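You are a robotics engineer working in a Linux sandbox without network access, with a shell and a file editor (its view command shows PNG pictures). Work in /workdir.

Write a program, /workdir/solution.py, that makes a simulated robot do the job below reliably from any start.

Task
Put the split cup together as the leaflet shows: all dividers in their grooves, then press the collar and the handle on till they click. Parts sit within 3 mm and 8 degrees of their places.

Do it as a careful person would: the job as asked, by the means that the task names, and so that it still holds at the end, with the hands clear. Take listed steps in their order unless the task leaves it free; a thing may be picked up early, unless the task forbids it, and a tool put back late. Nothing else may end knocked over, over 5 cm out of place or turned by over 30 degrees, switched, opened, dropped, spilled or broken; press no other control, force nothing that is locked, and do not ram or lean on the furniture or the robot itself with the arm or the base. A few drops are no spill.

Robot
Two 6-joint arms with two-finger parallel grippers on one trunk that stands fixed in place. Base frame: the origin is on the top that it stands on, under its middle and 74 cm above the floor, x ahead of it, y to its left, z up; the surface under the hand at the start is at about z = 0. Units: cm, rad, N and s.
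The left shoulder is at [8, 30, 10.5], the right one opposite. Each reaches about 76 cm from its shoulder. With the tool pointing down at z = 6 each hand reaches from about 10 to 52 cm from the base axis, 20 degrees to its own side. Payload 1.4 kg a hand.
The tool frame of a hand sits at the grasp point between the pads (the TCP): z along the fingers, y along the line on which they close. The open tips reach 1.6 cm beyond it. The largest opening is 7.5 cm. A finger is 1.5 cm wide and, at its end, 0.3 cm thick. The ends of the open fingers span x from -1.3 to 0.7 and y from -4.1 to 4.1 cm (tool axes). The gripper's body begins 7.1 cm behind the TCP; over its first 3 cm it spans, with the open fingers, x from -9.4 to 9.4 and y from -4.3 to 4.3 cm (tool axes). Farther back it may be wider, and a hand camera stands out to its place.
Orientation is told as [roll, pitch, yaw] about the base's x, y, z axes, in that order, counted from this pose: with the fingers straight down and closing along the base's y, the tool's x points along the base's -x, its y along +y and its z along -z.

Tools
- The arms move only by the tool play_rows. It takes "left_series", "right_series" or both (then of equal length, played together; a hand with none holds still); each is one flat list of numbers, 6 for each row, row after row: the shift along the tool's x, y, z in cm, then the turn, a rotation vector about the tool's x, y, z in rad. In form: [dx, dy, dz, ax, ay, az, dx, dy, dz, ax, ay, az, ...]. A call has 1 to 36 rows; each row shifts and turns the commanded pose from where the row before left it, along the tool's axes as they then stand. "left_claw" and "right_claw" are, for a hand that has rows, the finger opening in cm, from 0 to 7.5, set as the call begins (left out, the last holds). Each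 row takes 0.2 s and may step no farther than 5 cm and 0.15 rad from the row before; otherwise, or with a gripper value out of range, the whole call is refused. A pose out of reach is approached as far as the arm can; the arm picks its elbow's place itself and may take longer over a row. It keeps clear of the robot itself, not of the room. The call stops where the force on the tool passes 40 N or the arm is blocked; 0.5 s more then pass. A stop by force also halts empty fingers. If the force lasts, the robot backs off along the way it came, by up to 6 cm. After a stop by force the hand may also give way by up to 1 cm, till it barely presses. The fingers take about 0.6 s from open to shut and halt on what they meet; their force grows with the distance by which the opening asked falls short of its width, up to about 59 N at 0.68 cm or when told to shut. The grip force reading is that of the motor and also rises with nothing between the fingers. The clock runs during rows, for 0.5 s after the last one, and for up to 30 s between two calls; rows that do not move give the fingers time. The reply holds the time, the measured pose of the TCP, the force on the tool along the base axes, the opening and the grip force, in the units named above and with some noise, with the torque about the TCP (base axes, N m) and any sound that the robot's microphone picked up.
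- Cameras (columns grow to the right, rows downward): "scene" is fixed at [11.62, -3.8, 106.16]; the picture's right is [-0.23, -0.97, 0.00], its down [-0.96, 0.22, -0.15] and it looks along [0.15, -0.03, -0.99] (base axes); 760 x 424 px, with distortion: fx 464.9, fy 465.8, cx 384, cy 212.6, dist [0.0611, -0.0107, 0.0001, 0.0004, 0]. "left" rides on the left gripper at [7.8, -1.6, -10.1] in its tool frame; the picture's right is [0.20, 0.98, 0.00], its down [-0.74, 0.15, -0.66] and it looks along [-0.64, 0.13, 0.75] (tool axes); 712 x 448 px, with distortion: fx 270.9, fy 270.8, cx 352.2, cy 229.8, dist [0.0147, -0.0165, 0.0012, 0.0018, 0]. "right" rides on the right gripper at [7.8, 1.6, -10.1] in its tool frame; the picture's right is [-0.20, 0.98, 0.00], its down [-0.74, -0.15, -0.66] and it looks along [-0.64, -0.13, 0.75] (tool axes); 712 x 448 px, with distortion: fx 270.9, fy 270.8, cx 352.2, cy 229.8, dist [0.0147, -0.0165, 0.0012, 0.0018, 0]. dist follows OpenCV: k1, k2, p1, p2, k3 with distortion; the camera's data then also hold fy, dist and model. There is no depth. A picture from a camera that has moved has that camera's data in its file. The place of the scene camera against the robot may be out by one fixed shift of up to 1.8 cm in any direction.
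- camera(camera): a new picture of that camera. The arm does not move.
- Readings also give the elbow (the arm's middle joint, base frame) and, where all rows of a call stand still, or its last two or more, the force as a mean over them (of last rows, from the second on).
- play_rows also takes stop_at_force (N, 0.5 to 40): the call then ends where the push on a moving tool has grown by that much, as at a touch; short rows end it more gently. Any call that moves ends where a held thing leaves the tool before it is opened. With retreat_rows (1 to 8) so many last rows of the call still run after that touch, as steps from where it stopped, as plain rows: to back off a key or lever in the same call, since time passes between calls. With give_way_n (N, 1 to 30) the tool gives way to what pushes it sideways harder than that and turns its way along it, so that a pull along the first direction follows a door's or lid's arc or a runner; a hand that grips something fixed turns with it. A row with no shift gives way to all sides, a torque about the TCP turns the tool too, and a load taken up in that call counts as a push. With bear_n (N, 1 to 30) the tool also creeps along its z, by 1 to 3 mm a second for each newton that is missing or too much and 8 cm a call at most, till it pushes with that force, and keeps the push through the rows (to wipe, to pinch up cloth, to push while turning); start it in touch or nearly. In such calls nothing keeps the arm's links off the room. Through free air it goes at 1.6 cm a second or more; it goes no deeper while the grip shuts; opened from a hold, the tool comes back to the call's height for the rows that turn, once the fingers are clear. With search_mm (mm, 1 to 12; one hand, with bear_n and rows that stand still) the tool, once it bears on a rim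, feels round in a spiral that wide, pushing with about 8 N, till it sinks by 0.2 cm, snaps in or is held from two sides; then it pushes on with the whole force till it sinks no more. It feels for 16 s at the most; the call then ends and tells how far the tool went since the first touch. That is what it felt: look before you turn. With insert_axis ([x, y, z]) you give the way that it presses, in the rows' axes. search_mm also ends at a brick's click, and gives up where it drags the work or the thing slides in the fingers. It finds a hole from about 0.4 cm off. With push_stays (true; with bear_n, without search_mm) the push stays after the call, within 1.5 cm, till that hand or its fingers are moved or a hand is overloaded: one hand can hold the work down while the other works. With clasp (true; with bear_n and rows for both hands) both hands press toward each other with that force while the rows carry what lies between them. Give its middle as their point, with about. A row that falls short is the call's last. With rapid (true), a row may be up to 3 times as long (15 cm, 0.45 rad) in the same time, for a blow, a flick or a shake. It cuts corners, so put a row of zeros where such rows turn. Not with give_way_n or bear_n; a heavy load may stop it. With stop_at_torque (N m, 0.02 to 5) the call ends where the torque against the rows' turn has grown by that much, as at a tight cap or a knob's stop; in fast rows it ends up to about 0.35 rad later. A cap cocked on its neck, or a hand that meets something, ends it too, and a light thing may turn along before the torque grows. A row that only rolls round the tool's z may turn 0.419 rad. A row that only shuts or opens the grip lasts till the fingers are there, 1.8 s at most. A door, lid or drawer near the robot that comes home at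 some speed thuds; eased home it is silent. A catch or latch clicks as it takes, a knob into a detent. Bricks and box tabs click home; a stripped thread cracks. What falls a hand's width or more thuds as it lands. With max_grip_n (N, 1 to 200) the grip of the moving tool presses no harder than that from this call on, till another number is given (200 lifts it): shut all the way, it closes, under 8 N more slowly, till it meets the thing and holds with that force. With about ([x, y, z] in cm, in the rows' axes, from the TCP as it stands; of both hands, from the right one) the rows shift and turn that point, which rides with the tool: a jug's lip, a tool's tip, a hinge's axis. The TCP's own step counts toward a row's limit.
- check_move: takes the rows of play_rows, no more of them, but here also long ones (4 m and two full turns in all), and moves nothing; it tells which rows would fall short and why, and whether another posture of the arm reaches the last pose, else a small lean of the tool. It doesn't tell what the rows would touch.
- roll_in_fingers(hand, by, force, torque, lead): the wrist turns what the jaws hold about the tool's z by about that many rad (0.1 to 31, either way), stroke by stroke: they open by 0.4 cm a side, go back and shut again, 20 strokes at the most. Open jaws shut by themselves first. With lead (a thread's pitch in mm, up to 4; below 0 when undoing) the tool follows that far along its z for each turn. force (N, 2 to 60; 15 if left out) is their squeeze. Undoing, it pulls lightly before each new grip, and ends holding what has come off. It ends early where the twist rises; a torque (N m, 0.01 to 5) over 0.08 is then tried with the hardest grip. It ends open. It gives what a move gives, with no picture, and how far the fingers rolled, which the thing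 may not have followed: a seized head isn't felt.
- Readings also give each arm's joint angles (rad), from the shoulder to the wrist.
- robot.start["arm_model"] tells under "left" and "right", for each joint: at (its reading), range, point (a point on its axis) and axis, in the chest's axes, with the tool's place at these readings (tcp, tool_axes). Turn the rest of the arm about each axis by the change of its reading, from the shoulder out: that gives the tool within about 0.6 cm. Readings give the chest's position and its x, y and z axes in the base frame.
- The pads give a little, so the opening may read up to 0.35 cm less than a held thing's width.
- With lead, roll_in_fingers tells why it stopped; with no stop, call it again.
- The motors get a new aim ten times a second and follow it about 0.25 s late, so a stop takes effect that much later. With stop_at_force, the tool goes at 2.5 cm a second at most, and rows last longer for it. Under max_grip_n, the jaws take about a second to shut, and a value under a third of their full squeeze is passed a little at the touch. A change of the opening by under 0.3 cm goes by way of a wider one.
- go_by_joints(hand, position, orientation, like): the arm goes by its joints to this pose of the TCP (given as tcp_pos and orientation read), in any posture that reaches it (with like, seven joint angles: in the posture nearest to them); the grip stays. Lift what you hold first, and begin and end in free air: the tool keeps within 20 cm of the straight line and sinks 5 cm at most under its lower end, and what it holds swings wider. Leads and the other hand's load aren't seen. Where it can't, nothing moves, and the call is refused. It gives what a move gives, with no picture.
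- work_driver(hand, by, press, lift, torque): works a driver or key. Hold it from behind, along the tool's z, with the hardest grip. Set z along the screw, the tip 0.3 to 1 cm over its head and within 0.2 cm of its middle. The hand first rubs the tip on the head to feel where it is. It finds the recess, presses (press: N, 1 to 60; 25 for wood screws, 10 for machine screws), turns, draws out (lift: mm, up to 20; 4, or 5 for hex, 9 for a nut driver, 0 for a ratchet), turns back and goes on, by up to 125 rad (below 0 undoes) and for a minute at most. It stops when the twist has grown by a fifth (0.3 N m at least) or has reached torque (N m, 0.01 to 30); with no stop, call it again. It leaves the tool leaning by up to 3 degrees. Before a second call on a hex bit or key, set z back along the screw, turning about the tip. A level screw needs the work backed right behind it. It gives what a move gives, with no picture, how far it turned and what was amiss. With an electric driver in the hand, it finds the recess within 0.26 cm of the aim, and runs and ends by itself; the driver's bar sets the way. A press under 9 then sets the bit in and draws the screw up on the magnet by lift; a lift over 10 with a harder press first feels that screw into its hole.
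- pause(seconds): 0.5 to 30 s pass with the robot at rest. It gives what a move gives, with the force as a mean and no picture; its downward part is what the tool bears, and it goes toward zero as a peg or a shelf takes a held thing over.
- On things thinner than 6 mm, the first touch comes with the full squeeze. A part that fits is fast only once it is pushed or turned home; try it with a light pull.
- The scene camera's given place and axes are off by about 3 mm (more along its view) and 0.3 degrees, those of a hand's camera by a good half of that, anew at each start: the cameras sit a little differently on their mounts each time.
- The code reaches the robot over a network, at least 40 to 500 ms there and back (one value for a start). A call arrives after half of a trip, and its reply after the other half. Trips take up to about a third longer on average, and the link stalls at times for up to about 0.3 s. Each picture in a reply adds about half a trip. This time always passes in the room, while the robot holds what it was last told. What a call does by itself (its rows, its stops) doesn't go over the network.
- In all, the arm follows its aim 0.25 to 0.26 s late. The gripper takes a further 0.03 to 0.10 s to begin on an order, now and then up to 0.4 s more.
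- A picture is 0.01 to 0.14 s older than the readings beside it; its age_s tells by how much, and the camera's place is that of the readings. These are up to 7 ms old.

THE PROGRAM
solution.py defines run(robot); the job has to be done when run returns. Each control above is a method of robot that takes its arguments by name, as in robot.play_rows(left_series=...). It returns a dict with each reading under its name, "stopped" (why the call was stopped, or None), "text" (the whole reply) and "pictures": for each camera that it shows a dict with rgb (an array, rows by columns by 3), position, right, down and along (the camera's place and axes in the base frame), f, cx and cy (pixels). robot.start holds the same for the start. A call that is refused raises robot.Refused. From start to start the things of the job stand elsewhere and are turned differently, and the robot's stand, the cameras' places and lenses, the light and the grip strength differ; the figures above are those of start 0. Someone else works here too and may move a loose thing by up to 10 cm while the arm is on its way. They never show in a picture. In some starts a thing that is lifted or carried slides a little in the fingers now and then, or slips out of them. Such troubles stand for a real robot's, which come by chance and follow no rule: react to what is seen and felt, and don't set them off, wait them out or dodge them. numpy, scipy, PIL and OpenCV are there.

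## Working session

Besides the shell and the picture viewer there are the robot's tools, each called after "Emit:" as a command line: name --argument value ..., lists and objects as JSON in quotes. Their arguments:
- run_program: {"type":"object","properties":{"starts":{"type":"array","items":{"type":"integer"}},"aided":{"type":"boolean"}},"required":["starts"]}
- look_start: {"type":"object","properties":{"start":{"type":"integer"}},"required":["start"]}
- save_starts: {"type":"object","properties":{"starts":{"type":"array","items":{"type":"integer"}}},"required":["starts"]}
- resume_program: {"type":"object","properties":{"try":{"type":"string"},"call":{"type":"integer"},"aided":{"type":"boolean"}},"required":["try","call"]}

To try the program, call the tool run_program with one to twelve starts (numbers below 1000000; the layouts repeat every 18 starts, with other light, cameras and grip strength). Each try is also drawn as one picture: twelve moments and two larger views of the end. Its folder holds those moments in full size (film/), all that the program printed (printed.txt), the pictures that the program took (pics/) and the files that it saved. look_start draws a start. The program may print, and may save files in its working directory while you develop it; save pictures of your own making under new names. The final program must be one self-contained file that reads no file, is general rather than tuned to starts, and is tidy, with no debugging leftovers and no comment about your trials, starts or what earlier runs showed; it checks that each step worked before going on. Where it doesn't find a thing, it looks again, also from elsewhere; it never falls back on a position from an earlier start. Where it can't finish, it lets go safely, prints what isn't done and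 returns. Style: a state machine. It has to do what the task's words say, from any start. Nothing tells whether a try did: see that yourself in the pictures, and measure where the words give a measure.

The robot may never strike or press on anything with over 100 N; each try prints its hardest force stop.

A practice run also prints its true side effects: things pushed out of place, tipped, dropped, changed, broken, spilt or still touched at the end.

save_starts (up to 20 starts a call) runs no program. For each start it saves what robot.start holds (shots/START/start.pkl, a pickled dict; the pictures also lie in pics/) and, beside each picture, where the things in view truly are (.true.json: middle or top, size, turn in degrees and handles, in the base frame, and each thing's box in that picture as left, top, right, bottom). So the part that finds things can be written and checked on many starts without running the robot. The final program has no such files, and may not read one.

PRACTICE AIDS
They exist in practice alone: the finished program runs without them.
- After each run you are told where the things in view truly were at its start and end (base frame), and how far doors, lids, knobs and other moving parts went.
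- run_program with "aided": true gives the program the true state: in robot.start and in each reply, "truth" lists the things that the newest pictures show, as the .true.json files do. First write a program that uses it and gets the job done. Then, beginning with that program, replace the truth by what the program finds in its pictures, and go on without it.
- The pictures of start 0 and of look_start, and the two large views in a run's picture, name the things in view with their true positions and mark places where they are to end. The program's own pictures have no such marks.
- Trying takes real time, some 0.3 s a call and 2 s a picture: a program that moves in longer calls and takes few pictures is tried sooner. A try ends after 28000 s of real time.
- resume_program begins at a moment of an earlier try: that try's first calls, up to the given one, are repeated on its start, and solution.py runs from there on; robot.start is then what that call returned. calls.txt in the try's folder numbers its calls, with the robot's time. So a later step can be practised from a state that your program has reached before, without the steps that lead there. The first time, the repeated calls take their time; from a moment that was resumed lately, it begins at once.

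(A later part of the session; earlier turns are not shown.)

View /tmp/a.png

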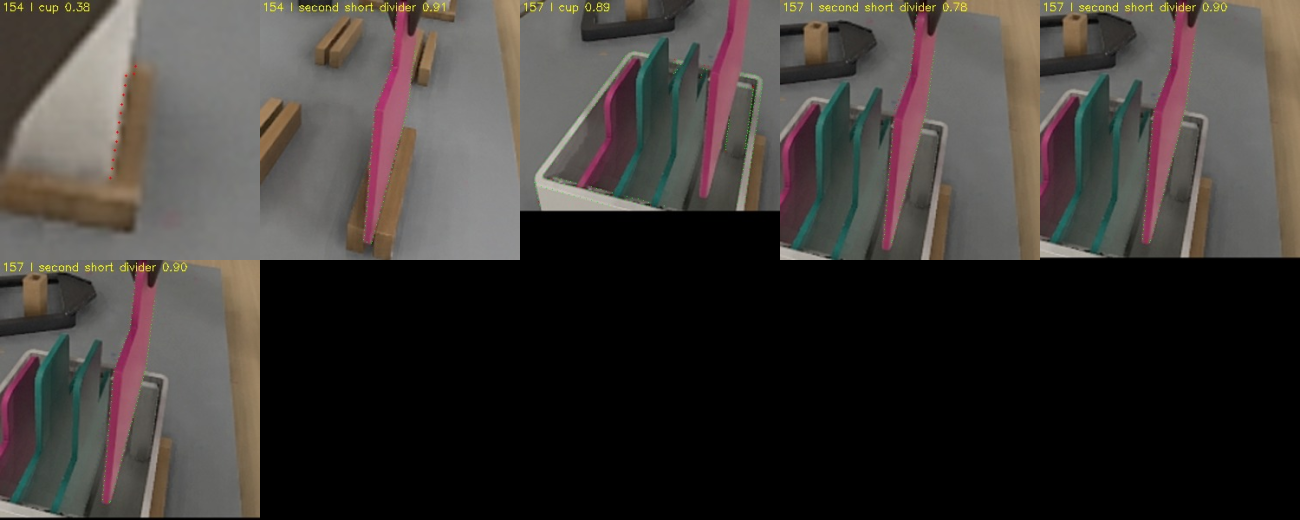

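```bash
cd /workdir; ls; wc -l src/*.py dev/*.py; cat src/a_math.py src/b_solid.py src/c_kit.py
```

```text
dev
pics
runs
shots
solution.py
src
start0
    92 src/a_math.py
   103 src/b_solid.py
   156 src/c_kit.py
   203 src/d_view.py
   310 src/e_arm.py
   266 src/f_cell.py
   151 src/g_plan.py
   291 src/h_job.py
    76 dev/base.py
     9 dev/build.py
    14 dev/crop.py
    61 dev/dbg.py
    26 dev/f1.py
    33 dev/f2.py
    17 dev/f3.py
    36 dev/f4.py
    44 dev/fitlib.py
     7 dev/fits.py
    21 dev/g1.py
    18 dev/grid.py
    21 dev/k0.py
    11 dev/k1.py
    49 dev/m0.py
    12 dev/mont.py
    28 dev/replay.py
    17 dev/t1.py
    21 dev/t2.py
    16 dev/x1.py
  2109 total
"""Assembles the split cup: dividers into their grooves, then the collar, then the handle.

The arms' readings are off by some degrees, so every fine move is steered by the hand cameras:
solid models of the parts are fitted to the edges in the pictures. Lengths are in cm, angles in rad.
"""
from dataclasses import dataclass, field

import cv2
import numpy as np
from numpy import pi, radians
from numpy.linalg import inv, norm
from scipy.spatial import ConvexHull


# ---------------------------------------------------------------- rigid motions

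def rot(vector):
    return cv2.Rodrigues(np.array(vector, float))[0]


def rx(angle):
    return rot([angle, 0, 0])


def ry(angle):
    return rot([0, angle, 0])


def rz(angle):
    return rot([0, 0, angle])


def rotvec(R):
    skew = np.array([R[2, 1] - R[1, 2], R[0, 2] - R[2, 0], R[1, 0] - R[0, 1]]) / 2
    sine, cosine = norm(skew), (np.trace(R) - 1) / 2
    if sine < 1e-6:
        return skew if cosine > 0 else cv2.Rodrigues(np.array(R))[0].ravel()
    return skew / sine * np.arctan2(sine, cosine)


def pose(p=(0, 0, 0), R=np.eye(3)):
    T = np.eye(4)
    T[:3, :3], T[:3, 3] = R, p
    return T


def apply(T, points):
    return np.asarray(points, float) @ T[:3, :3].T + T[:3, 3]


def shifted(T, by):
    return pose(T[:3, 3] + by, T[:3, :3])


def nudge(T, twist):
    """T moved by a shift and a turn along its own axes."""
    return T @ pose(twist[:3], rot(twist[3:]))


def twist_between(A, B):
    D = inv(A) @ B
    return np.r_[D[:3, 3], rotvec(D[:3, :3])]


def blend(A, B, share):
    return nudge(A, twist_between(A, B) * share)


def adjoint(T):
    R, (x, y, z) = T[:3, :3], T[:3, 3]
    return np.block([[R, np.array([[0, -z, y], [z, 0, -x], [-y, x, 0]]) @ R], [np.zeros((3, 3)), R]])


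def spread(shift, turn):
    """Covariance of a pose from the standard deviations along and about its axes."""
    return np.diag(np.r_[np.broadcast_to(shift, 3), np.broadcast_to(turn, 3)] ** 2)


def carry_spread(cov, source, target):
    """The covariance of the frame `source`, told in the frame `target` that is fixed to it."""
    A = adjoint(inv(target) @ source)
    return A @ cov @ A.T


def yaw_of(T):
    return np.arctan2(T[1, 0], T[0, 0])


def unit(v):
    return v / (norm(v, axis=-1, keepdims=True) + 1e-12)


# ---------------------------------------------------------------- solids

def box(x0, x1, y0, y1, z0, z1):
    return np.array([[x, y, z] for x in (x0, x1) for y in (y0, y1) for z in (z0, z1)], float)


def prism(outline, axis, low, high):
    """A convex outline in the two other axes, drawn out along `axis`."""
    return np.vstack([np.insert(np.array(outline, float), axis, level, axis=1) for level in (low, high)])


def mirrored(piece, axis):
    return piece * np.where(np.arange(3) == axis, -1, 1)


class Solid:
    """A union of convex pieces, with points along its edges.

    `shade` names the picture channel in which the solid stands out from what lies behind it.
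    With `creases`, edges between a well lit face and a shaded one count too.
    """

    def __init__(self, pieces, shade=None, creases=False, step=0.25):
        self.shade = shade
        self.corners = np.vstack(pieces)
        self.low, self.high = self.corners.min(0), self.corners.max(0)
        self.middle = (self.low + self.high) / 2
        self.radius = norm(self.corners - self.middle, axis=1).max()
        hulls = [ConvexHull(piece) for piece in pieces]
        faces = [np.unique(hull.equations.round(6) + 0.0, axis=0) for hull in hulls]
        most = max(map(len, faces))
        self.planes = np.array([np.vstack([f] + [f[:1]] * (most - len(f))) for f in faces])
        self._sample_edges(hulls, step)
        self.probes = np.vstack([self.corners, self.points])
        self.probes = self.probes[np.unique((self.probes / 0.5).round(), axis=0, return_index=True)[1]]
        self.probes = np.unique(np.vstack([self.probes, self.corners]), axis=0)
        self.lighter = self._light(0) - self._light(1) if creases else np.zeros(len(self.points))

    def _sample_edges(self, hulls, step):
        rows, first = [], 0
        for hull in hulls:
            for a, neighbours in enumerate(hull.neighbors):
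                for b in neighbours[neighbours > a]:
                    na, nb = hull.equations[a, :3], hull.equations[b, :3]
                    if na @ nb < 0.999:
                        i, j = np.intersect1d(hull.simplices[a], hull.simplices[b])
                        count = max(1, round(norm(hull.points[i] - hull.points[j]) / step))
                        rows += [(first + i, first + j, (k + 0.5) / count, *na, *nb) for k in range(count)]
            first += len(hull.points)
        rows = np.array(rows)
        start, end = self.corners[rows[:, 0].astype(int)], self.corners[rows[:, 1].astype(int)]
        points, na, nb = start + (end - start) * rows[:, 2:3], rows[:, 3:6], rows[:, 6:9]
        cosine = np.sum(na * nb, axis=1, keepdims=True)
        free = ((self.distance(points + 0.02 * unit(nb - cosine * na) - 0.002 * na) > 0)
                & (self.distance(points + 0.02 * unit(na - cosine * nb) - 0.002 * nb) > 0))
        self.points, self.tangents = points[free], unit(end - start)[free]
        self.normals = np.stack([na, nb], axis=1)[free]
        self.rows = rows[free]

    def _light(self, face):
        """The share of the sky's light that falls on one of the two faces beside each edge point."""
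        mine, other = self.normals[:, face], self.normals[:, 1 - face]
        spots = self.points + 0.01 * mine - 0.12 * unit(other - mine * np.sum(mine * other, axis=1)[:, None])
        sky = [rz(k * pi / 6) @ ry(slant) @ [0, 0, 1] for k in range(12) for slant in (0.4, 0.9, 1.3)]
        return sum(np.clip(mine @ d, 0, 1) * ~self.hides(200 * d, spots) for d in sky) / sum(d[2] for d in sky)

    def distance(self, points):
        """A lower bound of each point's distance to the solid; negative inside."""
        levels = points @ self.planes[..., :3].reshape(-1, 3).T + self.planes[..., 3].ravel()
        return levels.reshape(len(points), *self.planes.shape[:2]).max(2).min(1)

    def hides(self, eye, points, grow=0.0):
        """Which of the points the solid hides from the eye (all in the solid's frame)."""
        rays = points - eye
        nearest = np.clip(rays @ (self.middle - eye) / np.sum(rays ** 2, axis=1), 0, 1)
        close = norm(eye + rays * nearest[:, None] - self.middle, axis=1) < self.radius + grow + 0.1
        hidden = np.zeros(len(points), bool)
        if close.any():
            level = self.planes[..., :3] @ eye + self.planes[..., 3] - grow
            rate = (rays[close] @ self.planes[..., :3].reshape(-1, 3).T).reshape(-1, *level.shape)
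            at = -level / np.where(np.abs(rate) < 1e-9, 1e-9, rate)
            enter = np.where(rate <= -1e-9, at, 0).max(2)
            leave = np.where(rate > -1e-9, at, 1).min(2)
            hidden[close] = (np.minimum(leave, 1) - enter > 1e-4).any(1)
        return hidden


def gap(bodies, others, enough=3.0):
    """The least distance between two lists of (solid, pose), or `enough` if it is more."""
    least = enough
    for a, A in bodies:
        for b, B in others:
            if norm(apply(A, a.middle) - apply(B, b.middle)) - a.radius - b.radius < least:
                for probe, solid, T in ((a, b, inv(B) @ A), (b, a, inv(A) @ B)):
                    points = apply(T, probe.probes)
                    points = points[np.all((points > solid.low - least) & (points < solid.high + least), axis=1)]
                    if len(points):
                        least = min(least, solid.distance(points).min())
                        if least < 0:
                            return least
    return least


# ---------------------------------------------------------------- the kit
# The cup's frame: origin under its middle, x toward the lug. The board's frame is that of the nest.

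HERE = np.eye(4)
BOARD_TOP = 1.8
GROOVE_PITCH = 1.675


def walls(a, b, thickness, corner, height):
    cut, x, y = 0.293 * corner, a - thickness, b - thickness
    end = prism([(x, -y), (a - cut, cut - b), (a, corner - b), (a, b - corner), (a - cut, b - cut), (x, y)], 2, 0, height)
    side = prism([(-x, y), (cut - a, b - cut), (corner - a, b), (a - corner, b), (a - cut, b - cut), (x, y)], 2, 0, height)
    return [end, mirrored(end, 0), side, mirrored(side, 1)]


def cup_pieces():
    pieces = walls(4.3, 4.5, 0.31, 0.45, 7.0) + [box(-3.99, 3.99, -4.19, 4.19, 0, 0.4)]
    for k in range(-2, 3):
        a, b = (k - 0.5) * GROOVE_PITCH + 0.183, (k + 0.5) * GROOVE_PITCH - 0.183
        rib = prism([(a, 0.4), (b, 0.4), (b, 6.45), (b - 0.05, 6.55), (a + 0.05, 6.55), (a, 6.45)], 0, 3.6, 3.99)
        pieces += [rib, mirrored(rib, 0)]
    cheek = box(5.0, 6.0, 0.5, 0.89, 2.18, 5.0)
    return pieces + [box(4.3, 5.0, -0.89, 0.89, 2.18, 5.0), box(6.0, 6.39, -0.89, 0.89, 2.18, 5.0), cheek, mirrored(cheek, 1)]


def divider_pieces(height):
    """Origin in the middle of the lower edge, x along it."""
    body = [(3.62, 0), (3.92, 0.3), (3.92, 6.3), (3.82, 6.4)]
    tab = [(1.56, 6.4), (1.56, height - 0.25), (1.31, height)]
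    return [prism(half + [(-x, z) for x, z in half], 1, -0.14, 0.14) for half in (body, tab)]


def collar_pieces():
    """Origin in the middle of the skirt's lower rim, the spout toward -x."""
    sided = [box(-4.33, 4.33, 3.96, 4.55, 1.05, 1.55),
             prism([(-7.3, 1.36), (-4.36, 4.41), (-4.18, 4.23), (-7.12, 1.18)], 2, 1.55, 1.8),
             prism([(-4.36, 4.41), (-3.44, 4.75), (-3.44, 4.5), (-4.18, 4.23)], 2, 1.55, 1.8)]
    spout = prism([(-4.53, 4.3), (-7.3, 1.36), (-7.3, -1.36), (-4.53, -4.3)], 2, 1.25, 1.55)
    ends = [box(3.47, 4.33, -3.96, 3.96, 1.05, 1.55), box(-4.33, -3.44, -3.96, 3.96, 1.05, 1.55), spout]
    return walls(4.63, 4.85, 0.3, 0.63, 1.55) + ends + sided + [mirrored(piece, 1) for piece in sided]


def handle_pieces():
    """Origin at the root of the peg, which points along -z; x toward the bar."""
    half = [(3.15, 0.68), (3.27, 0.8), (4.31, 0.8), (4.43, 0.68)]
    bar = prism(half + [(x, -y) for x, y in half], 2, -4.3, 0)
    peg = np.vstack([box(-0.46, 0.46, -0.46, 0.46, -2.1, 0), box(-0.36, 0.36, -0.36, 0.36, -2.3, -2.1)[::2]])
    return [box(-0.53, 4.43, -0.8, 0.8, 0, 1.17), bar, peg]


@dataclass
class Grip:
    """The tool's pose in a part's frame, the width it grips and the opening it comes with."""
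    tool: np.ndarray
    width: float
    opening: float
    cost: float


def pinches(point, closing, approach, depth, width, opening, tilts=(0, 15, 30, -15), best=0, cost=0.0):
    """Grips about one point, with the camera on either side. The fingertips pass the point by `depth`.

    A positive tilt (degrees) lowers the camera's side of the hand.
    """
    grips = []
    for y in (np.array(closing), -np.array(closing)):
        for tilt in tilts:
            t = radians(tilt)
            R = np.c_[np.cross(y, approach), y, approach] @ ry(-t)
            tip = np.array(point) + R[:, 2] * (depth - 0.65 * abs(np.sin(t))) / np.cos(t)
            grips.append(Grip(pose(tip - R @ [0.25, 0, 1.6], R), width, opening, cost + abs(tilt - best) / 60))
    return grips


@dataclass
class Kind:
    """A sort of part.

    `rests` are the ways it can lie, `seating` the grips that can put it in and `carrying` the others.
    It meets the cup `entry` above its seat, and must then be aligned within `tolerance` (a twist).
    `twin` is a turn that leaves it looking the same.
    """
    solid: Solid
    rests: list
    seating: list = field(default_factory=list)
    carrying: list = field(default_factory=list)
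    entry: float = 0.0
    tolerance: tuple = ()
    twin: np.ndarray = None

    def resting(self, R, x, y, level):
        """The pose, turned by R, with its middle over (x, y) and its lowest point at this level."""
        corners = self.solid.corners @ R.T
        return pose(np.r_[[x, y] - (R @ self.solid.middle)[:2], level - corners[:, 2].min()], R)


X, Y, Z = np.eye(3)


def divider_kind(height, shade):
    seating = pinches((0, 0, height - 1.0), Y, -Z, 0.9, 0.28, 2.6, (20, 25, 30, 35, 40, 45), best=30)
    carrying = [grip for side in (Y, -Y) for x in (2.8, -2.8) for grip in pinches((x, 0, 3.2), Z, side, 0.1, 6.4, 7.5)]
    carrying += [grip for side in (Y, -Y) for grip in pinches((0, 0, 7.4), X, side, 0.1, 3.12, 5.0, cost=0.3)]
    carrying += [grip for side in (X, -X) for grip in pinches(3.1 * side + 3.2 * Z, Y, -side, 0.7, 0.28, 2.6)]
    carrying += pinches((0, 0, 0.8), Y, Z, 0.7, 0.28, 2.6)
    return Kind(Solid(divider_pieces(height), shade), [rx(pi / 2)], seating, carrying, 6.15,
                (0.12, 0.06, 0.15, 0.025, 0.025, 0.015), pose(R=rz(pi)))


def collar_kind():
    tilts = (0, 10, 20, 30, -10)
    seating = [grip for y in (4.4, -4.4) for x in (0, 1.5, -1.5)
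               for grip in pinches((x, y, 1.0), Y, -Z, 0.7, 0.89, 2.4, tilts, best=15, cost=abs(x) / 6)]
    carrying = pinches((4.05, 0, 1.0), X, -Z, 0.7, 1.16, 2.8, tilts)
    carrying += [grip for y in (4.7, -4.7) for grip in pinches((0, y, 0.4), Y, Z, 0.55, 0.3, 2.4)]
    return Kind(Solid(collar_pieces(), "dark", True), [rx(0), rx(pi) @ ry(-0.03)], seating, carrying, 1.05,
                (0.08, 0.08, 0.15, 0.02, 0.02, 0.015))


def handle_kind():
    seating = pinches((2.2, 0, 0.5), Y, -Z, 0.8, 1.6, 3.4, (0, 10, 20, 30, 40), best=20)
    carrying = []
    for side in (Y, -Y):
        carrying += pinches((3.79, 0, -3.3), X, side, 0.55, 1.28, 3.0, (0, 10, 20, 30, -10, -20))
        carrying += pinches((1.95, 0, 0.3), X, side, 0.55, 4.96, 7.0, cost=0.2)
        carrying += pinches((0, 0, -0.57), Z, side, 0.55, 3.47, 5.4, cost=0.4)
    rests = [rx(pi / 2), rx(-pi / 2), ry(-0.54), rx(pi), ry(pi / 2)]
    return Kind(Solid(handle_pieces(), "dark", True, 0.2), rests, seating, carrying, 2.3,
                (0.07, 0.07, 0.15, 0.03, 0.03, 0.03))


CUP = Kind(Solid(cup_pieces(), "light", True), [rx(0)])
TALL, SHORT = divider_kind(10.8, "teal"), divider_kind(9.0, "pink")
COLLAR, HANDLE = collar_kind(), handle_kind()

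# In the leaflet's order: name, kind, seat in the cup, and the holder on the board that it may stand in.
STEPS = [
    ("first tall divider", TALL, pose((0, 0.5 * GROOVE_PITCH, 0.4)), pose((-14, -3, 0))),
    ("second tall divider", TALL, pose((0, -0.5 * GROOVE_PITCH, 0.4)), pose((-26, 4, 0))),
    ("first short divider", SHORT, pose((0, 1.5 * GROOVE_PITCH, 0.4)), pose((-14, 4, 0))),
    ("second short divider", SHORT, pose((0, -1.5 * GROOVE_PITCH, 0.4)), pose((-26, -3, 0))),
    ("collar", COLLAR, pose((0, 0, 5.95)), None),
    ("handle", HANDLE, pose((5.5, 0, 5.0)), None),
]

NEST = Solid(walls(5.2, 5.4, 0.8, 0.1, 0.8), step=0.6)
HOLDER = Solid([box(-2.9, 2.9, 0.2, 1.0, 0, 1.5), box(-2.9, 2.9, -1.0, -0.2, 0, 1.5)], step=0.6)
FITTINGS = [(NEST, HERE), (Solid([box(-1.1, 1.1, -1.1, 1.1, 0, 5.0)], step=0.6), pose((16, 11.5, 0)))]
FITTINGS += [(HOLDER, holder) for *_, holder in STEPS if holder is not None]
BOARD = Solid([box(-36, 36, -10, 22, -BOARD_TOP, 0)], step=200)
TABLE = Solid([box(-5, 90, -90, 90, -5, 0)], step=200)
UNSURVEYED = Solid([box(16, 90, -55, 55, 0, 14), box(52, 90, -40, 30, 14, 28)], step=200)
LEAFLET = Solid([prism([(23.5, -2), (36.5, 25), (45, 25), (45, -2)], 0, -27, 27)], step=3)
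POLE = Solid([box(-3, 8.5, -6, 6, 0, 11), box(-20, 7, -6, 6, 11, 60)], step=3)
```

```bash
cd /workdir; cat src/d_view.py src/e_arm.py
```

```text
# ---------------------------------------------------------------- pictures

DICE = np.random.default_rng(1)


@dataclass
class Fit:
    pose: np.ndarray
    cov: np.ndarray
    share: float
    count: int
    misfit: float = 0.0

    @property
    def merit(self):
        """The share of the model's edges that were found, less for few edges and for straying from the prior."""
        return self.share * self.count / (self.count + 8) - 0.006 * max(0.0, self.misfit - 12)


class View:
    """One picture. Poses are given in the camera's frame; `frame` is the camera's pose as read."""

    EDGE = 0.012

    def __init__(self, picture):
        self.rgb = picture["rgb"]
        self.size = np.array(self.rgb.shape[1::-1])
        axes = np.c_[picture["right"], picture["down"], picture["along"]]
        self.frame = pose(picture["position"], rot(rotvec(axes)))
        self.focal = np.array([picture["f"], picture.get("fy", picture["f"])])
        self.centre = np.array([picture["cx"], picture["cy"]])
        self.dist = np.array(picture.get("dist", np.zeros(5)), float)
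        r, g, b = np.moveaxis(self.rgb.astype(np.float32), 2, 0)
        grey = 0.3 * r + 0.5 * g + 0.2 * b
        self.level = cv2.GaussianBlur(grey, (0, 0), 2.5) + 0.15 * float(np.median(grey))
        self.channels = {"light": grey, "dark": -grey, "teal": (g + b) / 2 - r, "pink": (r + b) / 2 - g}
        self.blockers = []
        self._responses = {}

    def project(self, points):
        x, y = np.moveaxis(points[..., :2] / np.maximum(points[..., 2:], 1e-3), -1, 0)
        k1, k2, p1, p2, k3 = self.dist
        r2 = np.minimum(x * x + y * y, 3.0)
        gain = 1 + r2 * (k1 + r2 * (k2 + r2 * k3))
        u = x * gain + 2 * p1 * x * y + p2 * (r2 + 2 * x * x)
        v = y * gain + p1 * (r2 + 2 * y * y) + 2 * p2 * x * y
        return np.stack([u, v], axis=-1) * self.focal + self.centre

    def rays(self, pixels):
        K = np.array([[self.focal[0], 0, self.centre[0]], [0, self.focal[1], self.centre[1]], [0, 0, 1]])
        flat = cv2.undistortPoints(np.array(pixels, float).reshape(-1, 1, 2), K, self.dist)[:, 0]
        return np.c_[flat, np.ones(len(flat))]

    def open_to_view(self, points, others=(), border=3):
        """Which points lie in the picture and are not behind the hand or the other solids."""
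        pixels = self.project(points)
        seen = (points[:, 2] > 1) & np.all((pixels > border) & (pixels < self.size - 1 - border), axis=1)
        for solid, T, grow in [*self.blockers, *others]:
            back = inv(T)
            seen[seen] = ~solid.hides(back[:3, 3], apply(back, points[seen]), grow)
        return seen

    def edges(self, solid, T, others=(), stride=1):
        """The solid's visible edge points: indices, pixels, and normals toward the falling channel."""
        eye = inv(T)[:3, 3]
        facing = np.einsum("nkj,nj->nk", solid.normals, unit(eye - solid.points))
        outline = (facing[:, 0] > 0) != (facing[:, 1] > 0)
        crease = (facing.min(1) > 0) & (np.abs(solid.lighter) > 0.12)
        index = np.flatnonzero(outline | crease)[::stride]
        index = index[self.open_to_view(apply(T, solid.points[index]), others)]
        outward = unit(solid.normals[index].sum(1))
        beside = solid.points[index] + 0.01 * outward
        depth = np.where(outline[index, None] & (solid.shade != "light"), 3.0, 1.0)
        index = index[~solid.hides(eye, eye + (beside - eye) * depth)]
        points = solid.points[index]
        side = np.where((solid.lighter[index, None] > 0) == (solid.shade == "light"), solid.normals[index, 1], solid.normals[index, 0])
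        away = np.where(outline[index, None], solid.normals[index].sum(1), side)
        pixels = self.project(apply(T, points))
        along = self.project(apply(T, points + 0.01 * solid.tangents[index])) - pixels
        across = unit(along)[:, ::-1] * [1, -1]
        sign = np.sum((self.project(apply(T, points + 0.01 * away)) - pixels) * across, axis=1)
        long_enough = norm(along, axis=1) > 0.002 * self.focal[0] / norm(eye - points, axis=1)
        return index[long_enough], pixels[long_enough], (across * np.sign(sign)[:, None])[long_enough]

    def group_edges(self, members, T, others=(), stride=1):
        for k, (solid, place) in enumerate(members):
            if solid.shade:
                rest = [(s, T @ p, 0.0) for s, p in members[:k] + members[k + 1:]]
                index, pixels, across = self.edges(solid, T @ place, [*others, *rest], stride)
                if len(index):
                    yield solid, place, index, pixels, across

    def measure(self, shade, pixels, across, reach):
        """Offset and strength of the best edge within `reach` pixels along each normal."""
        offsets = np.arange(-reach - 1.5, reach + 1.6, 0.5)
        sideways = across[:, ::-1] * [1, -1]
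        grid = pixels[:, None] + offsets[:, None] * across[:, None]
        profile = sum(cv2.remap(self.channels[shade], (grid + s * sideways[:, None]).astype(np.float32), None,
                                cv2.INTER_CUBIC, borderMode=cv2.BORDER_REPLICATE) for s in (-1, 0, 1)) / 3
        fall = (profile[:, :-4] + profile[:, 1:-3] - profile[:, 3:-1] - profile[:, 4:]) / 3
        level = cv2.remap(self.level, grid[:, 3:-3].astype(np.float32), None, cv2.INTER_LINEAR,
                          borderMode=cv2.BORDER_REPLICATE)
        before, at, after = fall[:, :-2], fall[:, 1:-1], fall[:, 2:]
        contrast = np.where((at >= before) & (at > after), at / level, 0)
        merit = np.minimum(contrast, 0.15) * np.exp(-0.5 * (offsets[3:-3] / (0.8 * reach)) ** 2)
        best = np.arange(len(pixels)), merit.argmax(1)
        curve = np.minimum(before[best] - 2 * at[best] + after[best], -1e-6)
        fine = np.clip(0.5 * (before[best] - after[best]) / curve, -0.5, 0.5)
        return offsets[3:-3][best[1]] + 0.5 * fine, contrast[best]

    def _linearise(self, members, T, others, reach):
        rows = []
        for solid, place, index, pixels, across in self.group_edges(members, T, others):
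            offset, strength = self.measure(solid.shade, pixels, across, reach)
            rows.append(np.c_[apply(place, solid.points[index]), across, pixels + across * offset[:, None], strength])
        return np.vstack(rows) if rows else np.zeros((0, 8))

    def fit(self, members, prior, cov, start=None, others=(), reaches=(6, 4, 2.5, 1.5)):
        """Fits a rigid group of (solid, place) to the picture, weighed against the prior pose."""
        T, weight = prior if start is None else start, inv(cov)
        result = Fit(T, cov, 0.0, 0)
        for reach in reaches:
            rows = self._linearise(members, T, others, reach)
            if len(rows) < 8:
                return Fit(T, cov, 0.0, len(rows))
            points, across, target, strength = rows[:, :3], rows[:, 3:5], rows[:, 5:7], rows[:, 7]
            trust = np.clip((strength - self.EDGE) / 0.06, 0, 1)
            for width in reach * np.array([0.8, 0.55, 0.4, 0.3]):
                seen = apply(T, points)
                error = np.sum((target - self.project(seen)) * across, axis=1)
                pull = np.c_[across * self.focal, -np.sum(across * self.focal * seen[:, :2], axis=1) / seen[:, 2]]
                pull = pull / seen[:, 2:] @ T[:3, :3]
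                jacobian = np.c_[pull, np.cross(points, pull)]
                w = trust / (1 + (error / width) ** 2) ** 2 / (1.0 + 0.3 * reach) ** 2
                normal = jacobian.T @ (jacobian * w[:, None]) + weight
                away = twist_between(prior, T)
                T = nudge(T, np.linalg.solve(normal, jacobian.T @ (w * error) - weight @ away))
            hit = np.clip((strength - self.EDGE) / 0.02, 0, 1) * np.exp(-0.5 * (error / 0.9) ** 2)
            result = Fit(T, inv(normal), float(hit.mean()), len(rows), float(away @ weight @ away))
        return result

    def _response(self, shade, scale):
        """How well each place of the reduced picture suits an edge, for 16 directions."""
        if (shade, scale) not in self._responses:
            smooth = cv2.GaussianBlur(self.channels[shade], (0, 0), 0.8)
            gx, gy = (cv2.Sobel(smooth, cv2.CV_32F, *d) / (8 * self.level) for d in ((1, 0), (0, 1)))
            size = np.hypot(gx, gy) + 1e-6
            maps = []
            for angle in np.arange(16) * pi / 8:
                agree = np.clip(-(gx * np.cos(angle) + gy * np.sin(angle)) / size, 0, 1) ** 6
                wide = cv2.dilate((agree * np.clip((size - self.EDGE) / 0.05, 0, 1)).astype(np.float32),
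                                  np.ones((scale + 1, scale + 1)))
                maps.append(cv2.GaussianBlur(wide, (0, 0), 0.6 * scale)[::scale, ::scale])
            self._responses[shade, scale] = np.pad(np.array(maps), ((0, 0), (64, 64), (64, 64)))
        return self._responses[shade, scale]

    def slide(self, members, T, reach, others=(), scale=2, stride=3):
        """Slides the group's outline over the picture; gives the best score and the pose turned there."""
        half = min(int(reach / scale), 63)
        total, count, middle = 0.0, 0, []
        for solid, _, _, pixels, across in self.group_edges(members, T, others, stride):
            windows = np.lib.stride_tricks.sliding_window_view(
                self._response(solid.shade, scale), (2 * half + 1, 2 * half + 1), axis=(1, 2))
            u, v = (np.round(pixels / scale).astype(int) + 64 - half).T
            direction = np.round(np.arctan2(across[:, 1], across[:, 0]) * 8 / pi).astype(int) % 16
            total = total + windows[direction, v, u].sum(0)
            count += len(pixels)
            middle += list(pixels)
        if count < 8:
            return 0.0, T
        v, u = np.unravel_index(np.argmax(total), total.shape)
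        middle = np.mean(middle, axis=0)
        a, b = unit(self.rays([middle, middle + scale * np.array([u - half, v - half])]))
        return total[v, u] / (count + 8), pose(R=rot(np.cross(a, b))) @ T

    def locate(self, members, prior, cov, others=()):
        """Like `fit`, but first searches as widely as the prior is unsure."""
        corners = np.vstack([apply(place, box(*np.c_[solid.low, solid.high].ravel())) for solid, place in members])
        draws = [nudge(prior, twist) for twist in DICE.multivariate_normal(np.zeros(6), cov, 24)]
        moves = np.array([self.project(apply(T, corners)) for T in draws]) - self.project(apply(prior, corners))
        blur = np.median(norm(moves, axis=2))
        warp = np.median(norm(moves - np.median(moves, axis=1, keepdims=True), axis=2))
        best = self.fit(members, prior, cov, others=others, reaches=(6, 4, 2.5, 1.5)[int(blur < 1.5):])
        if blur > 2.5:
            tries = [prior] + draws[:int(max(0, 5 * warp - 5))]
            slid = sorted((self.slide(members, T, 3 * blur + 6, others) for T in tries), key=lambda s: -s[0])
            fits = [self.fit(members, prior, cov, T, others, (6, 5, 4, 2.5, 1.5)) for _, T in slid[:3]]
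            best = max([best] + fits, key=lambda fit: fit.merit)
        return best

    def blobs(self, shade, grid, size, others, count):
        """The points of a regular grid around which the picture has most of this shade, at this size in cells."""
        points = grid.reshape(-1, 3)
        seen = self.open_to_view(points, others).reshape(grid.shape[:2]).astype(np.float32)
        channel = -self.rgb.max(2).astype(np.float32) if shade == "dark" else self.channels[shade]
        values = cv2.remap(cv2.blur(channel, (3, 3)), self.project(grid).astype(np.float32), None, cv2.INTER_LINEAR)
        near, far = (cv2.GaussianBlur(values * seen, (0, 0), s) / (cv2.GaussianBlur(seen, (0, 0), s) + 1e-3)
                     for s in (size, 2.2 * size))
        contrast = (near - far) * cv2.GaussianBlur(seen, (0, 0), size)
        peaks = np.flatnonzero((contrast >= cv2.dilate(contrast, np.ones((9, 9)))) & (contrast > 0.5))
        return points[peaks[np.argsort(-contrast.ravel()[peaks])[:count]]]


# ---------------------------------------------------------------- the arms' geometry

DOWN = np.diag([-1.0, 1.0, -1.0])
JOINT_LOW = np.array([-2.2, -1.536, -1.536, -3.107, -1.536, -2.059])
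JOINT_HIGH = np.array([2.2, 2.059, 1.483, -0.035, 1.536, 2.059])
JOINT_ROOM = 0.07
JOINT_AXES = np.array([Z, Y, Y, Y, X, Z])
LINKS = np.array([(0, 0, 0), (2, 0, 0), (0, 0, 26.4), (24.5, 0, 6), (0, 0, -7.4), (0, 0, 0)])
FLANGE = pose((-4.4, 0, -16.63), DOWN)

FINGER_SECTIONS = [box(-0.4, 0.9, 0, 0.25, 1.55, 1.6), box(-3.3, 0.9, 0, 0.75, -1.35, -1.3),
                   box(-6.8, 0.9, 0, 2.3, -5.05, -5.0), box(-9.4, 0.9, 0, 2.3, -7.0, -6.95)]
FINGER_PIECES = [np.vstack(pair) for pair in zip(FINGER_SECTIONS, FINGER_SECTIONS[1:])]
FINGERS = [Solid(FINGER_PIECES, step=0.6), Solid([mirrored(piece, 1) for piece in FINGER_PIECES], step=0.6)]
PALM = Solid([box(-9.4, 1.2, -5, 5, -10, -6.2), box(-7.6, -1.2, -3.2, 3.2, -19, -10)], step=1.0)
CAMERA_BODY = Solid([box(5.8, 9.8, -2, 2, -12.5, -8.6), box(-1.2, 7, -1, 1, -13.5, -11)], step=1.0)
LIMBS = {1: Solid([box(-3.8, 3.8, -4, 4, -5, 29)], step=3),
         2: Solid([box(-3.5, 6, -4, 4, -3, 9.5), box(6, 27.5, -3.2, 3.2, 3, 9)], step=2),
         3: Solid([box(-3.5, 3.5, -3.5, 3.5, -10.5, 3)], step=2)}


def tool_axes(heading, tilt, roll=0.0):
    """The fingers lean by `tilt` from straight down toward `heading`."""
    return rz(heading) @ ry(-tilt) @ rz(roll) @ DOWN


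def link_frames(shoulder, q):
    """The frame after each joint and, last, the tool's."""
    frames = [pose(shoulder)]
    for link, axis, angle in zip(LINKS, JOINT_AXES, q):
        frames.append(frames[-1] @ pose(link, rot(axis * angle)))
    return frames[1:] + [frames[-1] @ FLANGE]


def joints_for(shoulder, T):
    """Joint angles for one tool pose or a stack of them; NaN beyond the arm's length."""
    wrist = T[..., :3, 3] - 4.4 * T[..., :3, 0] - 16.63 * T[..., :3, 2] - shoulder
    pan = np.arctan2(wrist[..., 1], wrist[..., 0])
    M = T[..., :3, :3] @ DOWN
    c, s = np.cos(pan)[..., None], np.sin(pan)[..., None]
    ahead, aside = c * M[..., 0, :] + s * M[..., 1, :], c * M[..., 1, :] - s * M[..., 0, :]
    pitch = np.arctan2(ahead[..., 2], M[..., 2, 2])
    r = np.hypot(wrist[..., 0], wrist[..., 1]) - 2 + 7.4 * np.sin(pitch)
    h = wrist[..., 2] + 7.4 * np.cos(pitch)
    upper, fore, span = 26.4, np.hypot(24.5, 6), np.hypot(r, h)
    span = np.where((span > 12) & (span < upper + fore - 0.5), span, np.nan)
    lift = np.arctan2(r, h) - np.arccos((upper ** 2 + span ** 2 - fore ** 2) / (2 * upper * span))
    bend = pi - np.arccos((upper ** 2 + fore ** 2 - span ** 2) / (2 * upper * fore)) - np.arctan2(24.5, 6)
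    return np.stack([pan, lift, bend, pitch - lift - bend, -np.arcsin(np.clip(aside[..., 2], -1, 1)),
                     np.arctan2(aside[..., 0], aside[..., 1])], axis=-1)


def joint_room(q):
    """How far the joints are from their nearest limit."""
    return np.nan_to_num(np.minimum(q - JOINT_LOW, JOINT_HIGH - q).min(-1), nan=-9.0)


def gravity_loads(frames):
    """The torque, in N m, that the arm's weight puts on each joint."""
    weights = [(1, (0, 0, 13), 13.7), (2, (12, 0, 5), 8.8), (2, (24.5, 0, 6), 4.9), (6, (-4, 0, -14), 12.8)]
    loads = np.zeros(6)
    for link, centre, weight in weights:
        for j in range(1, min(link, 4) + 1):
            lever, axis = apply(frames[link], centre) - frames[j][:3, 3], frames[j][:3, :3] @ JOINT_AXES[j]
            loads[j] += weight * (lever[0] * axis[1] - lever[1] * axis[0]) / 100
    return loads


# ---------------------------------------------------------------- estimation

class Guess:
    """A pose together with its dependence on the belief's unknowns (as twists along its own axes)."""

    def __init__(self, T, jacobian):
        self.pose, self.jacobian = T, jacobian

    def __matmul__(self, other):
        return Guess(self.pose @ other.pose, adjoint(inv(other.pose)) @ self.jacobian + other.jacobian)

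    def inverse(self):
        return Guess(inv(self.pose), -adjoint(self.pose) @ self.jacobian)


class Belief:
    """A Kalman filter over the arms' errors and the things' poses, in slots of six numbers."""

    SIZE = 108

    def __init__(self):
        self.mean, self.cov, self.used = np.zeros(self.SIZE), np.zeros((self.SIZE, self.SIZE)), 0

    def new_slot(self, deviations):
        slot = slice(self.used, self.used + 6)
        self.used += 6
        self.reset(slot, np.diag(np.square(np.broadcast_to(deviations, 6))))
        return slot

    def reset(self, slot, cov):
        self.mean[slot] = self.cov[slot] = self.cov[:, slot] = 0
        self.cov[slot, slot] = cov

    def fade(self, slot, keep, added):
        self.mean[slot] *= keep
        self.cov[slot] *= keep
        self.cov[:, slot] *= keep
        self.cov[slot, slot] += added

    def guess(self, anchor, slot):
        return Guess(nudge(anchor, self.mean[slot]), np.eye(self.SIZE)[slot])

    def spread_of(self, guess):
        return guess.jacobian @ self.cov @ guess.jacobian.T

    def absorb(self, guess, prior_cov, fit):
        """Takes in a fit that was made with this guess and covariance as its prior."""
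        gain = self.cov @ guess.jacobian.T @ inv(prior_cov)
        self.mean += gain @ twist_between(guess.pose, fit.pose)
        self.cov -= gain @ (prior_cov - fit.cov) @ gain.T
        self.cov = (self.cov + self.cov.T) / 2


class Thing:
    """Something with a pose relative to its parent: the board, the cup, a hand or (None) the base."""

    def __init__(self, belief, name, kind=None, seat=None, holder=None):
        self.belief, self.name, self.kind, self.seat, self.holder = belief, name, kind, seat, holder
        self.slot = belief.new_slot(1.0)
        self.parent = self.anchor = None

    def put(self, parent, local, cov):
        self.parent, self.anchor = parent, local
        self.belief.reset(self.slot, cov)

    def forget(self):
        self.parent = self.anchor = None

    def loosen(self, cov):
        self.belief.fade(self.slot, 1.0, cov)

    @property
    def known(self):
        return self.anchor is not None

    @property
    def local(self):
        return nudge(self.anchor, self.belief.mean[self.slot])

    def guess(self):
        own = self.belief.guess(self.anchor, self.slot)
        return self.parent.guess() @ own if self.parent else own

    @property
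    def pose(self):
        return self.parent.pose @ self.local if self.parent else self.local


# ---------------------------------------------------------------- one arm

class Arm:
    """Joint angles and poses are true ones, as far as known, unless they are called `read` or `aim`."""

    DRIFT = 0.008

    def __init__(self, robot, side, belief):
        self.robot, self.name, self.belief = robot, side, belief
        self.shoulder = np.array([6, 30 if side == "left" else -30, 10.5])
        self.offsets, self.sag = belief.new_slot(0.04), belief.new_slot([0, 0.004, 0.006, 0.015, 0.015, 0])
        self.drift = belief.new_slot(self.DRIFT)
        self.mount_slot = belief.new_slot([0.15] * 3 + [0.003] * 3)
        self.reply, self.load, self.grip = robot.start, None, None
        self.opening = self.reply[side + "_opening"]
        self.aim = self._read_pose()
        self.read = joints_for(self.shoulder, self.aim)
        self.mount = inv(self.aim) @ View(robot.start["pictures"][side]).frame

    def _read_pose(self):
        roll, pitch, yaw = self.reply[self.name + "_orientation"]
        return pose(self.reply[self.name + "_tcp_pos"], rz(yaw) @ ry(pitch) @ rx(roll) @ DOWN)

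    def _note(self, T):
        """Takes a new reading; what was learnt about the place just left fades with the way gone."""
        q = joints_for(self.shoulder, T)
        if np.isfinite(q).all():
            way = np.abs(q - self.read)
            keep = np.exp(-norm(way) / 1.5)
            play = 0.0015 ** 2 * np.minimum(way / 0.02, 1)
            self.belief.fade(self.drift, keep, np.diag((1 - keep ** 2) * self.DRIFT ** 2 + play))
            self.read = q

    def _error_map(self, q):
        rows = np.zeros((6, Belief.SIZE))
        rows[:, self.offsets] = rows[:, self.drift] = np.eye(6)
        rows[:, self.sag] = np.diag(gravity_loads(link_frames(self.shoulder, q)) - [0, 6, 4, 0, 0, 0])
        return rows

    def error(self, q):
        return self._error_map(q) @ self.belief.mean

    @property
    def joints(self):
        return self.read + self.error(self.read)

    def tool_at(self, q):
        return link_frames(self.shoulder, q)[-1]

    @property
    def pose(self):
        return self.tool_at(self.joints)

    def guess(self):
        *frames, tool = link_frames(self.shoulder, self.joints)
        columns = [adjoint(inv(tool) @ frame)[:, 3:] @ axis for frame, axis in zip(frames, JOINT_AXES)]
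        return Guess(tool, np.array(columns).T @ self._error_map(self.read))

    def camera(self):
        return self.guess() @ self.belief.guess(self.mount, self.mount_slot)

    def room(self, T):
        """The joints' room to their limits at one tool pose or a stack of them."""
        return joint_room(joints_for(self.shoulder, T) - self.belief.mean[self.offsets])

    def hand(self, T, opening):
        return [(FINGERS[0], T @ pose((0, opening / 2, 0))), (FINGERS[1], T @ pose((0, -opening / 2, 0))),
                (PALM, T), (CAMERA_BODY, T @ pose((0, self.mount[1, 3], 0)))]

    def bodies(self, q=None, opening=None):
        """The hand, the wrist, the forearm and the upper arm."""
        frames = link_frames(self.shoulder, self.joints if q is None else q)
        hand = self.hand(frames[-1], self.opening if opening is None else opening)
        return hand + [(LIMBS[k], frames[k]) for k in (3, 2, 1)]

    def picture(self):
        view = View(self.robot.camera(camera=self.name)["pictures"][self.name])
        self._note(view.frame @ inv(self.mount))
        hand = self.hand(inv(nudge(self.mount, self.belief.mean[self.mount_slot])), self.opening)
        view.blockers = [(solid, T, 0.3) for solid, T in hand[:3]]
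        return view

    def _play(self, aims, claw=None, **options):
        """Plays read poses as rows. Gives False if the arm was stopped or fell short."""
        if claw is not None:
            options[self.name + "_claw"] = float(claw)
        for first in range(0, len(aims), 36):
            chunk = aims[first:first + 36]
            rows = [twist_between(a, b) for a, b in zip([self.aim] + chunk, chunk)]
            self.reply = self.robot.play_rows(**{self.name + "_series": np.ravel(rows).tolist()}, **options)
            self.aim, self.opening = chunk[-1], self.reply[self.name + "_opening"]
            self._note(self._read_pose())
            DBG_reply(self)  #DBG
            if self.reply["stopped"] or "out of reach" in self.reply["text"]:
                self.aim = self._read_pose()
                return False
        return True

    def _to_aim(self, q):
        return self.tool_at(np.clip(q - self.error(q), JOINT_LOW + 0.02, JOINT_HIGH - 0.02))

    def _rows(self, corners, step):
        """Fills in aims between read poses, evenly in the joints."""
        aims = []
        for A, B in zip(corners, corners[1:]):
            a, b = joints_for(self.shoulder, A), joints_for(self.shoulder, B)
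            count = 1
            while True:
                leg = [self.tool_at(a + (b - a) * k / count) for k in range(count + 1)]
                strides = np.array([twist_between(u, v) for u, v in zip(leg, leg[1:])])
                worst = max(norm(strides[:, :3], axis=1).max() / step, norm(strides[:, 3:], axis=1).max() / 0.13)
                if not worst > 1:
                    break
                count = int(count * worst) + 1
            aims += leg[1:] + [B]
        return aims

    def travel(self, stops, claw=None, step=3.5):
        """Goes through free air by these joint angles. The servo's present lag is carried along."""
        self.aim = self.tool_at(self.read)
        return self._play(self._rows([self.aim] + [self._to_aim(q) for q in stops], step), claw)

    def go(self, T, claw=None, step=1.5):
        """A short, straight move of the tool through free air."""
        start = self.pose
        count = int(norm(T[:3, 3] - start[:3, 3]) / step) + 1
        stops = [joints_for(self.shoulder, blend(start, T, (k + 1) / count)) for k in range(count)]
        if not np.isfinite(stops).all():
            return False
        self.aim = self.tool_at(self.read)
        aims = [self._to_aim(q) for q in stops]
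        return self._play(self._fill(aims) + aims[-1:], claw)

    def _fill(self, aims):
        filled = []
        for a, b in zip([self.aim] + aims, aims):
            twist = twist_between(a, b)
            count = int(max(norm(twist[:3]) / 3, norm(twist[3:]) / 0.1)) + 1
            filled += [blend(a, b, (k + 1) / count) for k in range(count)]
        return filled

    def steer(self, twists, claw=None, **options):
        """Moves the aim on from where it is, also in touch: each twist, in the tool's axes, counts from here."""
        return self._play(self._fill([nudge(self.aim, twist) for twist in twists]), claw, **options)

    def set_fingers(self, opening, **options):
        return self._play([self.aim] * 4, opening, **options)

    @property
    def lag(self):
        """How far the aim lies beyond the reading, in the base's axes."""
        return self.aim[:3, 3] - self.tool_at(self.read)[:3, 3]
```

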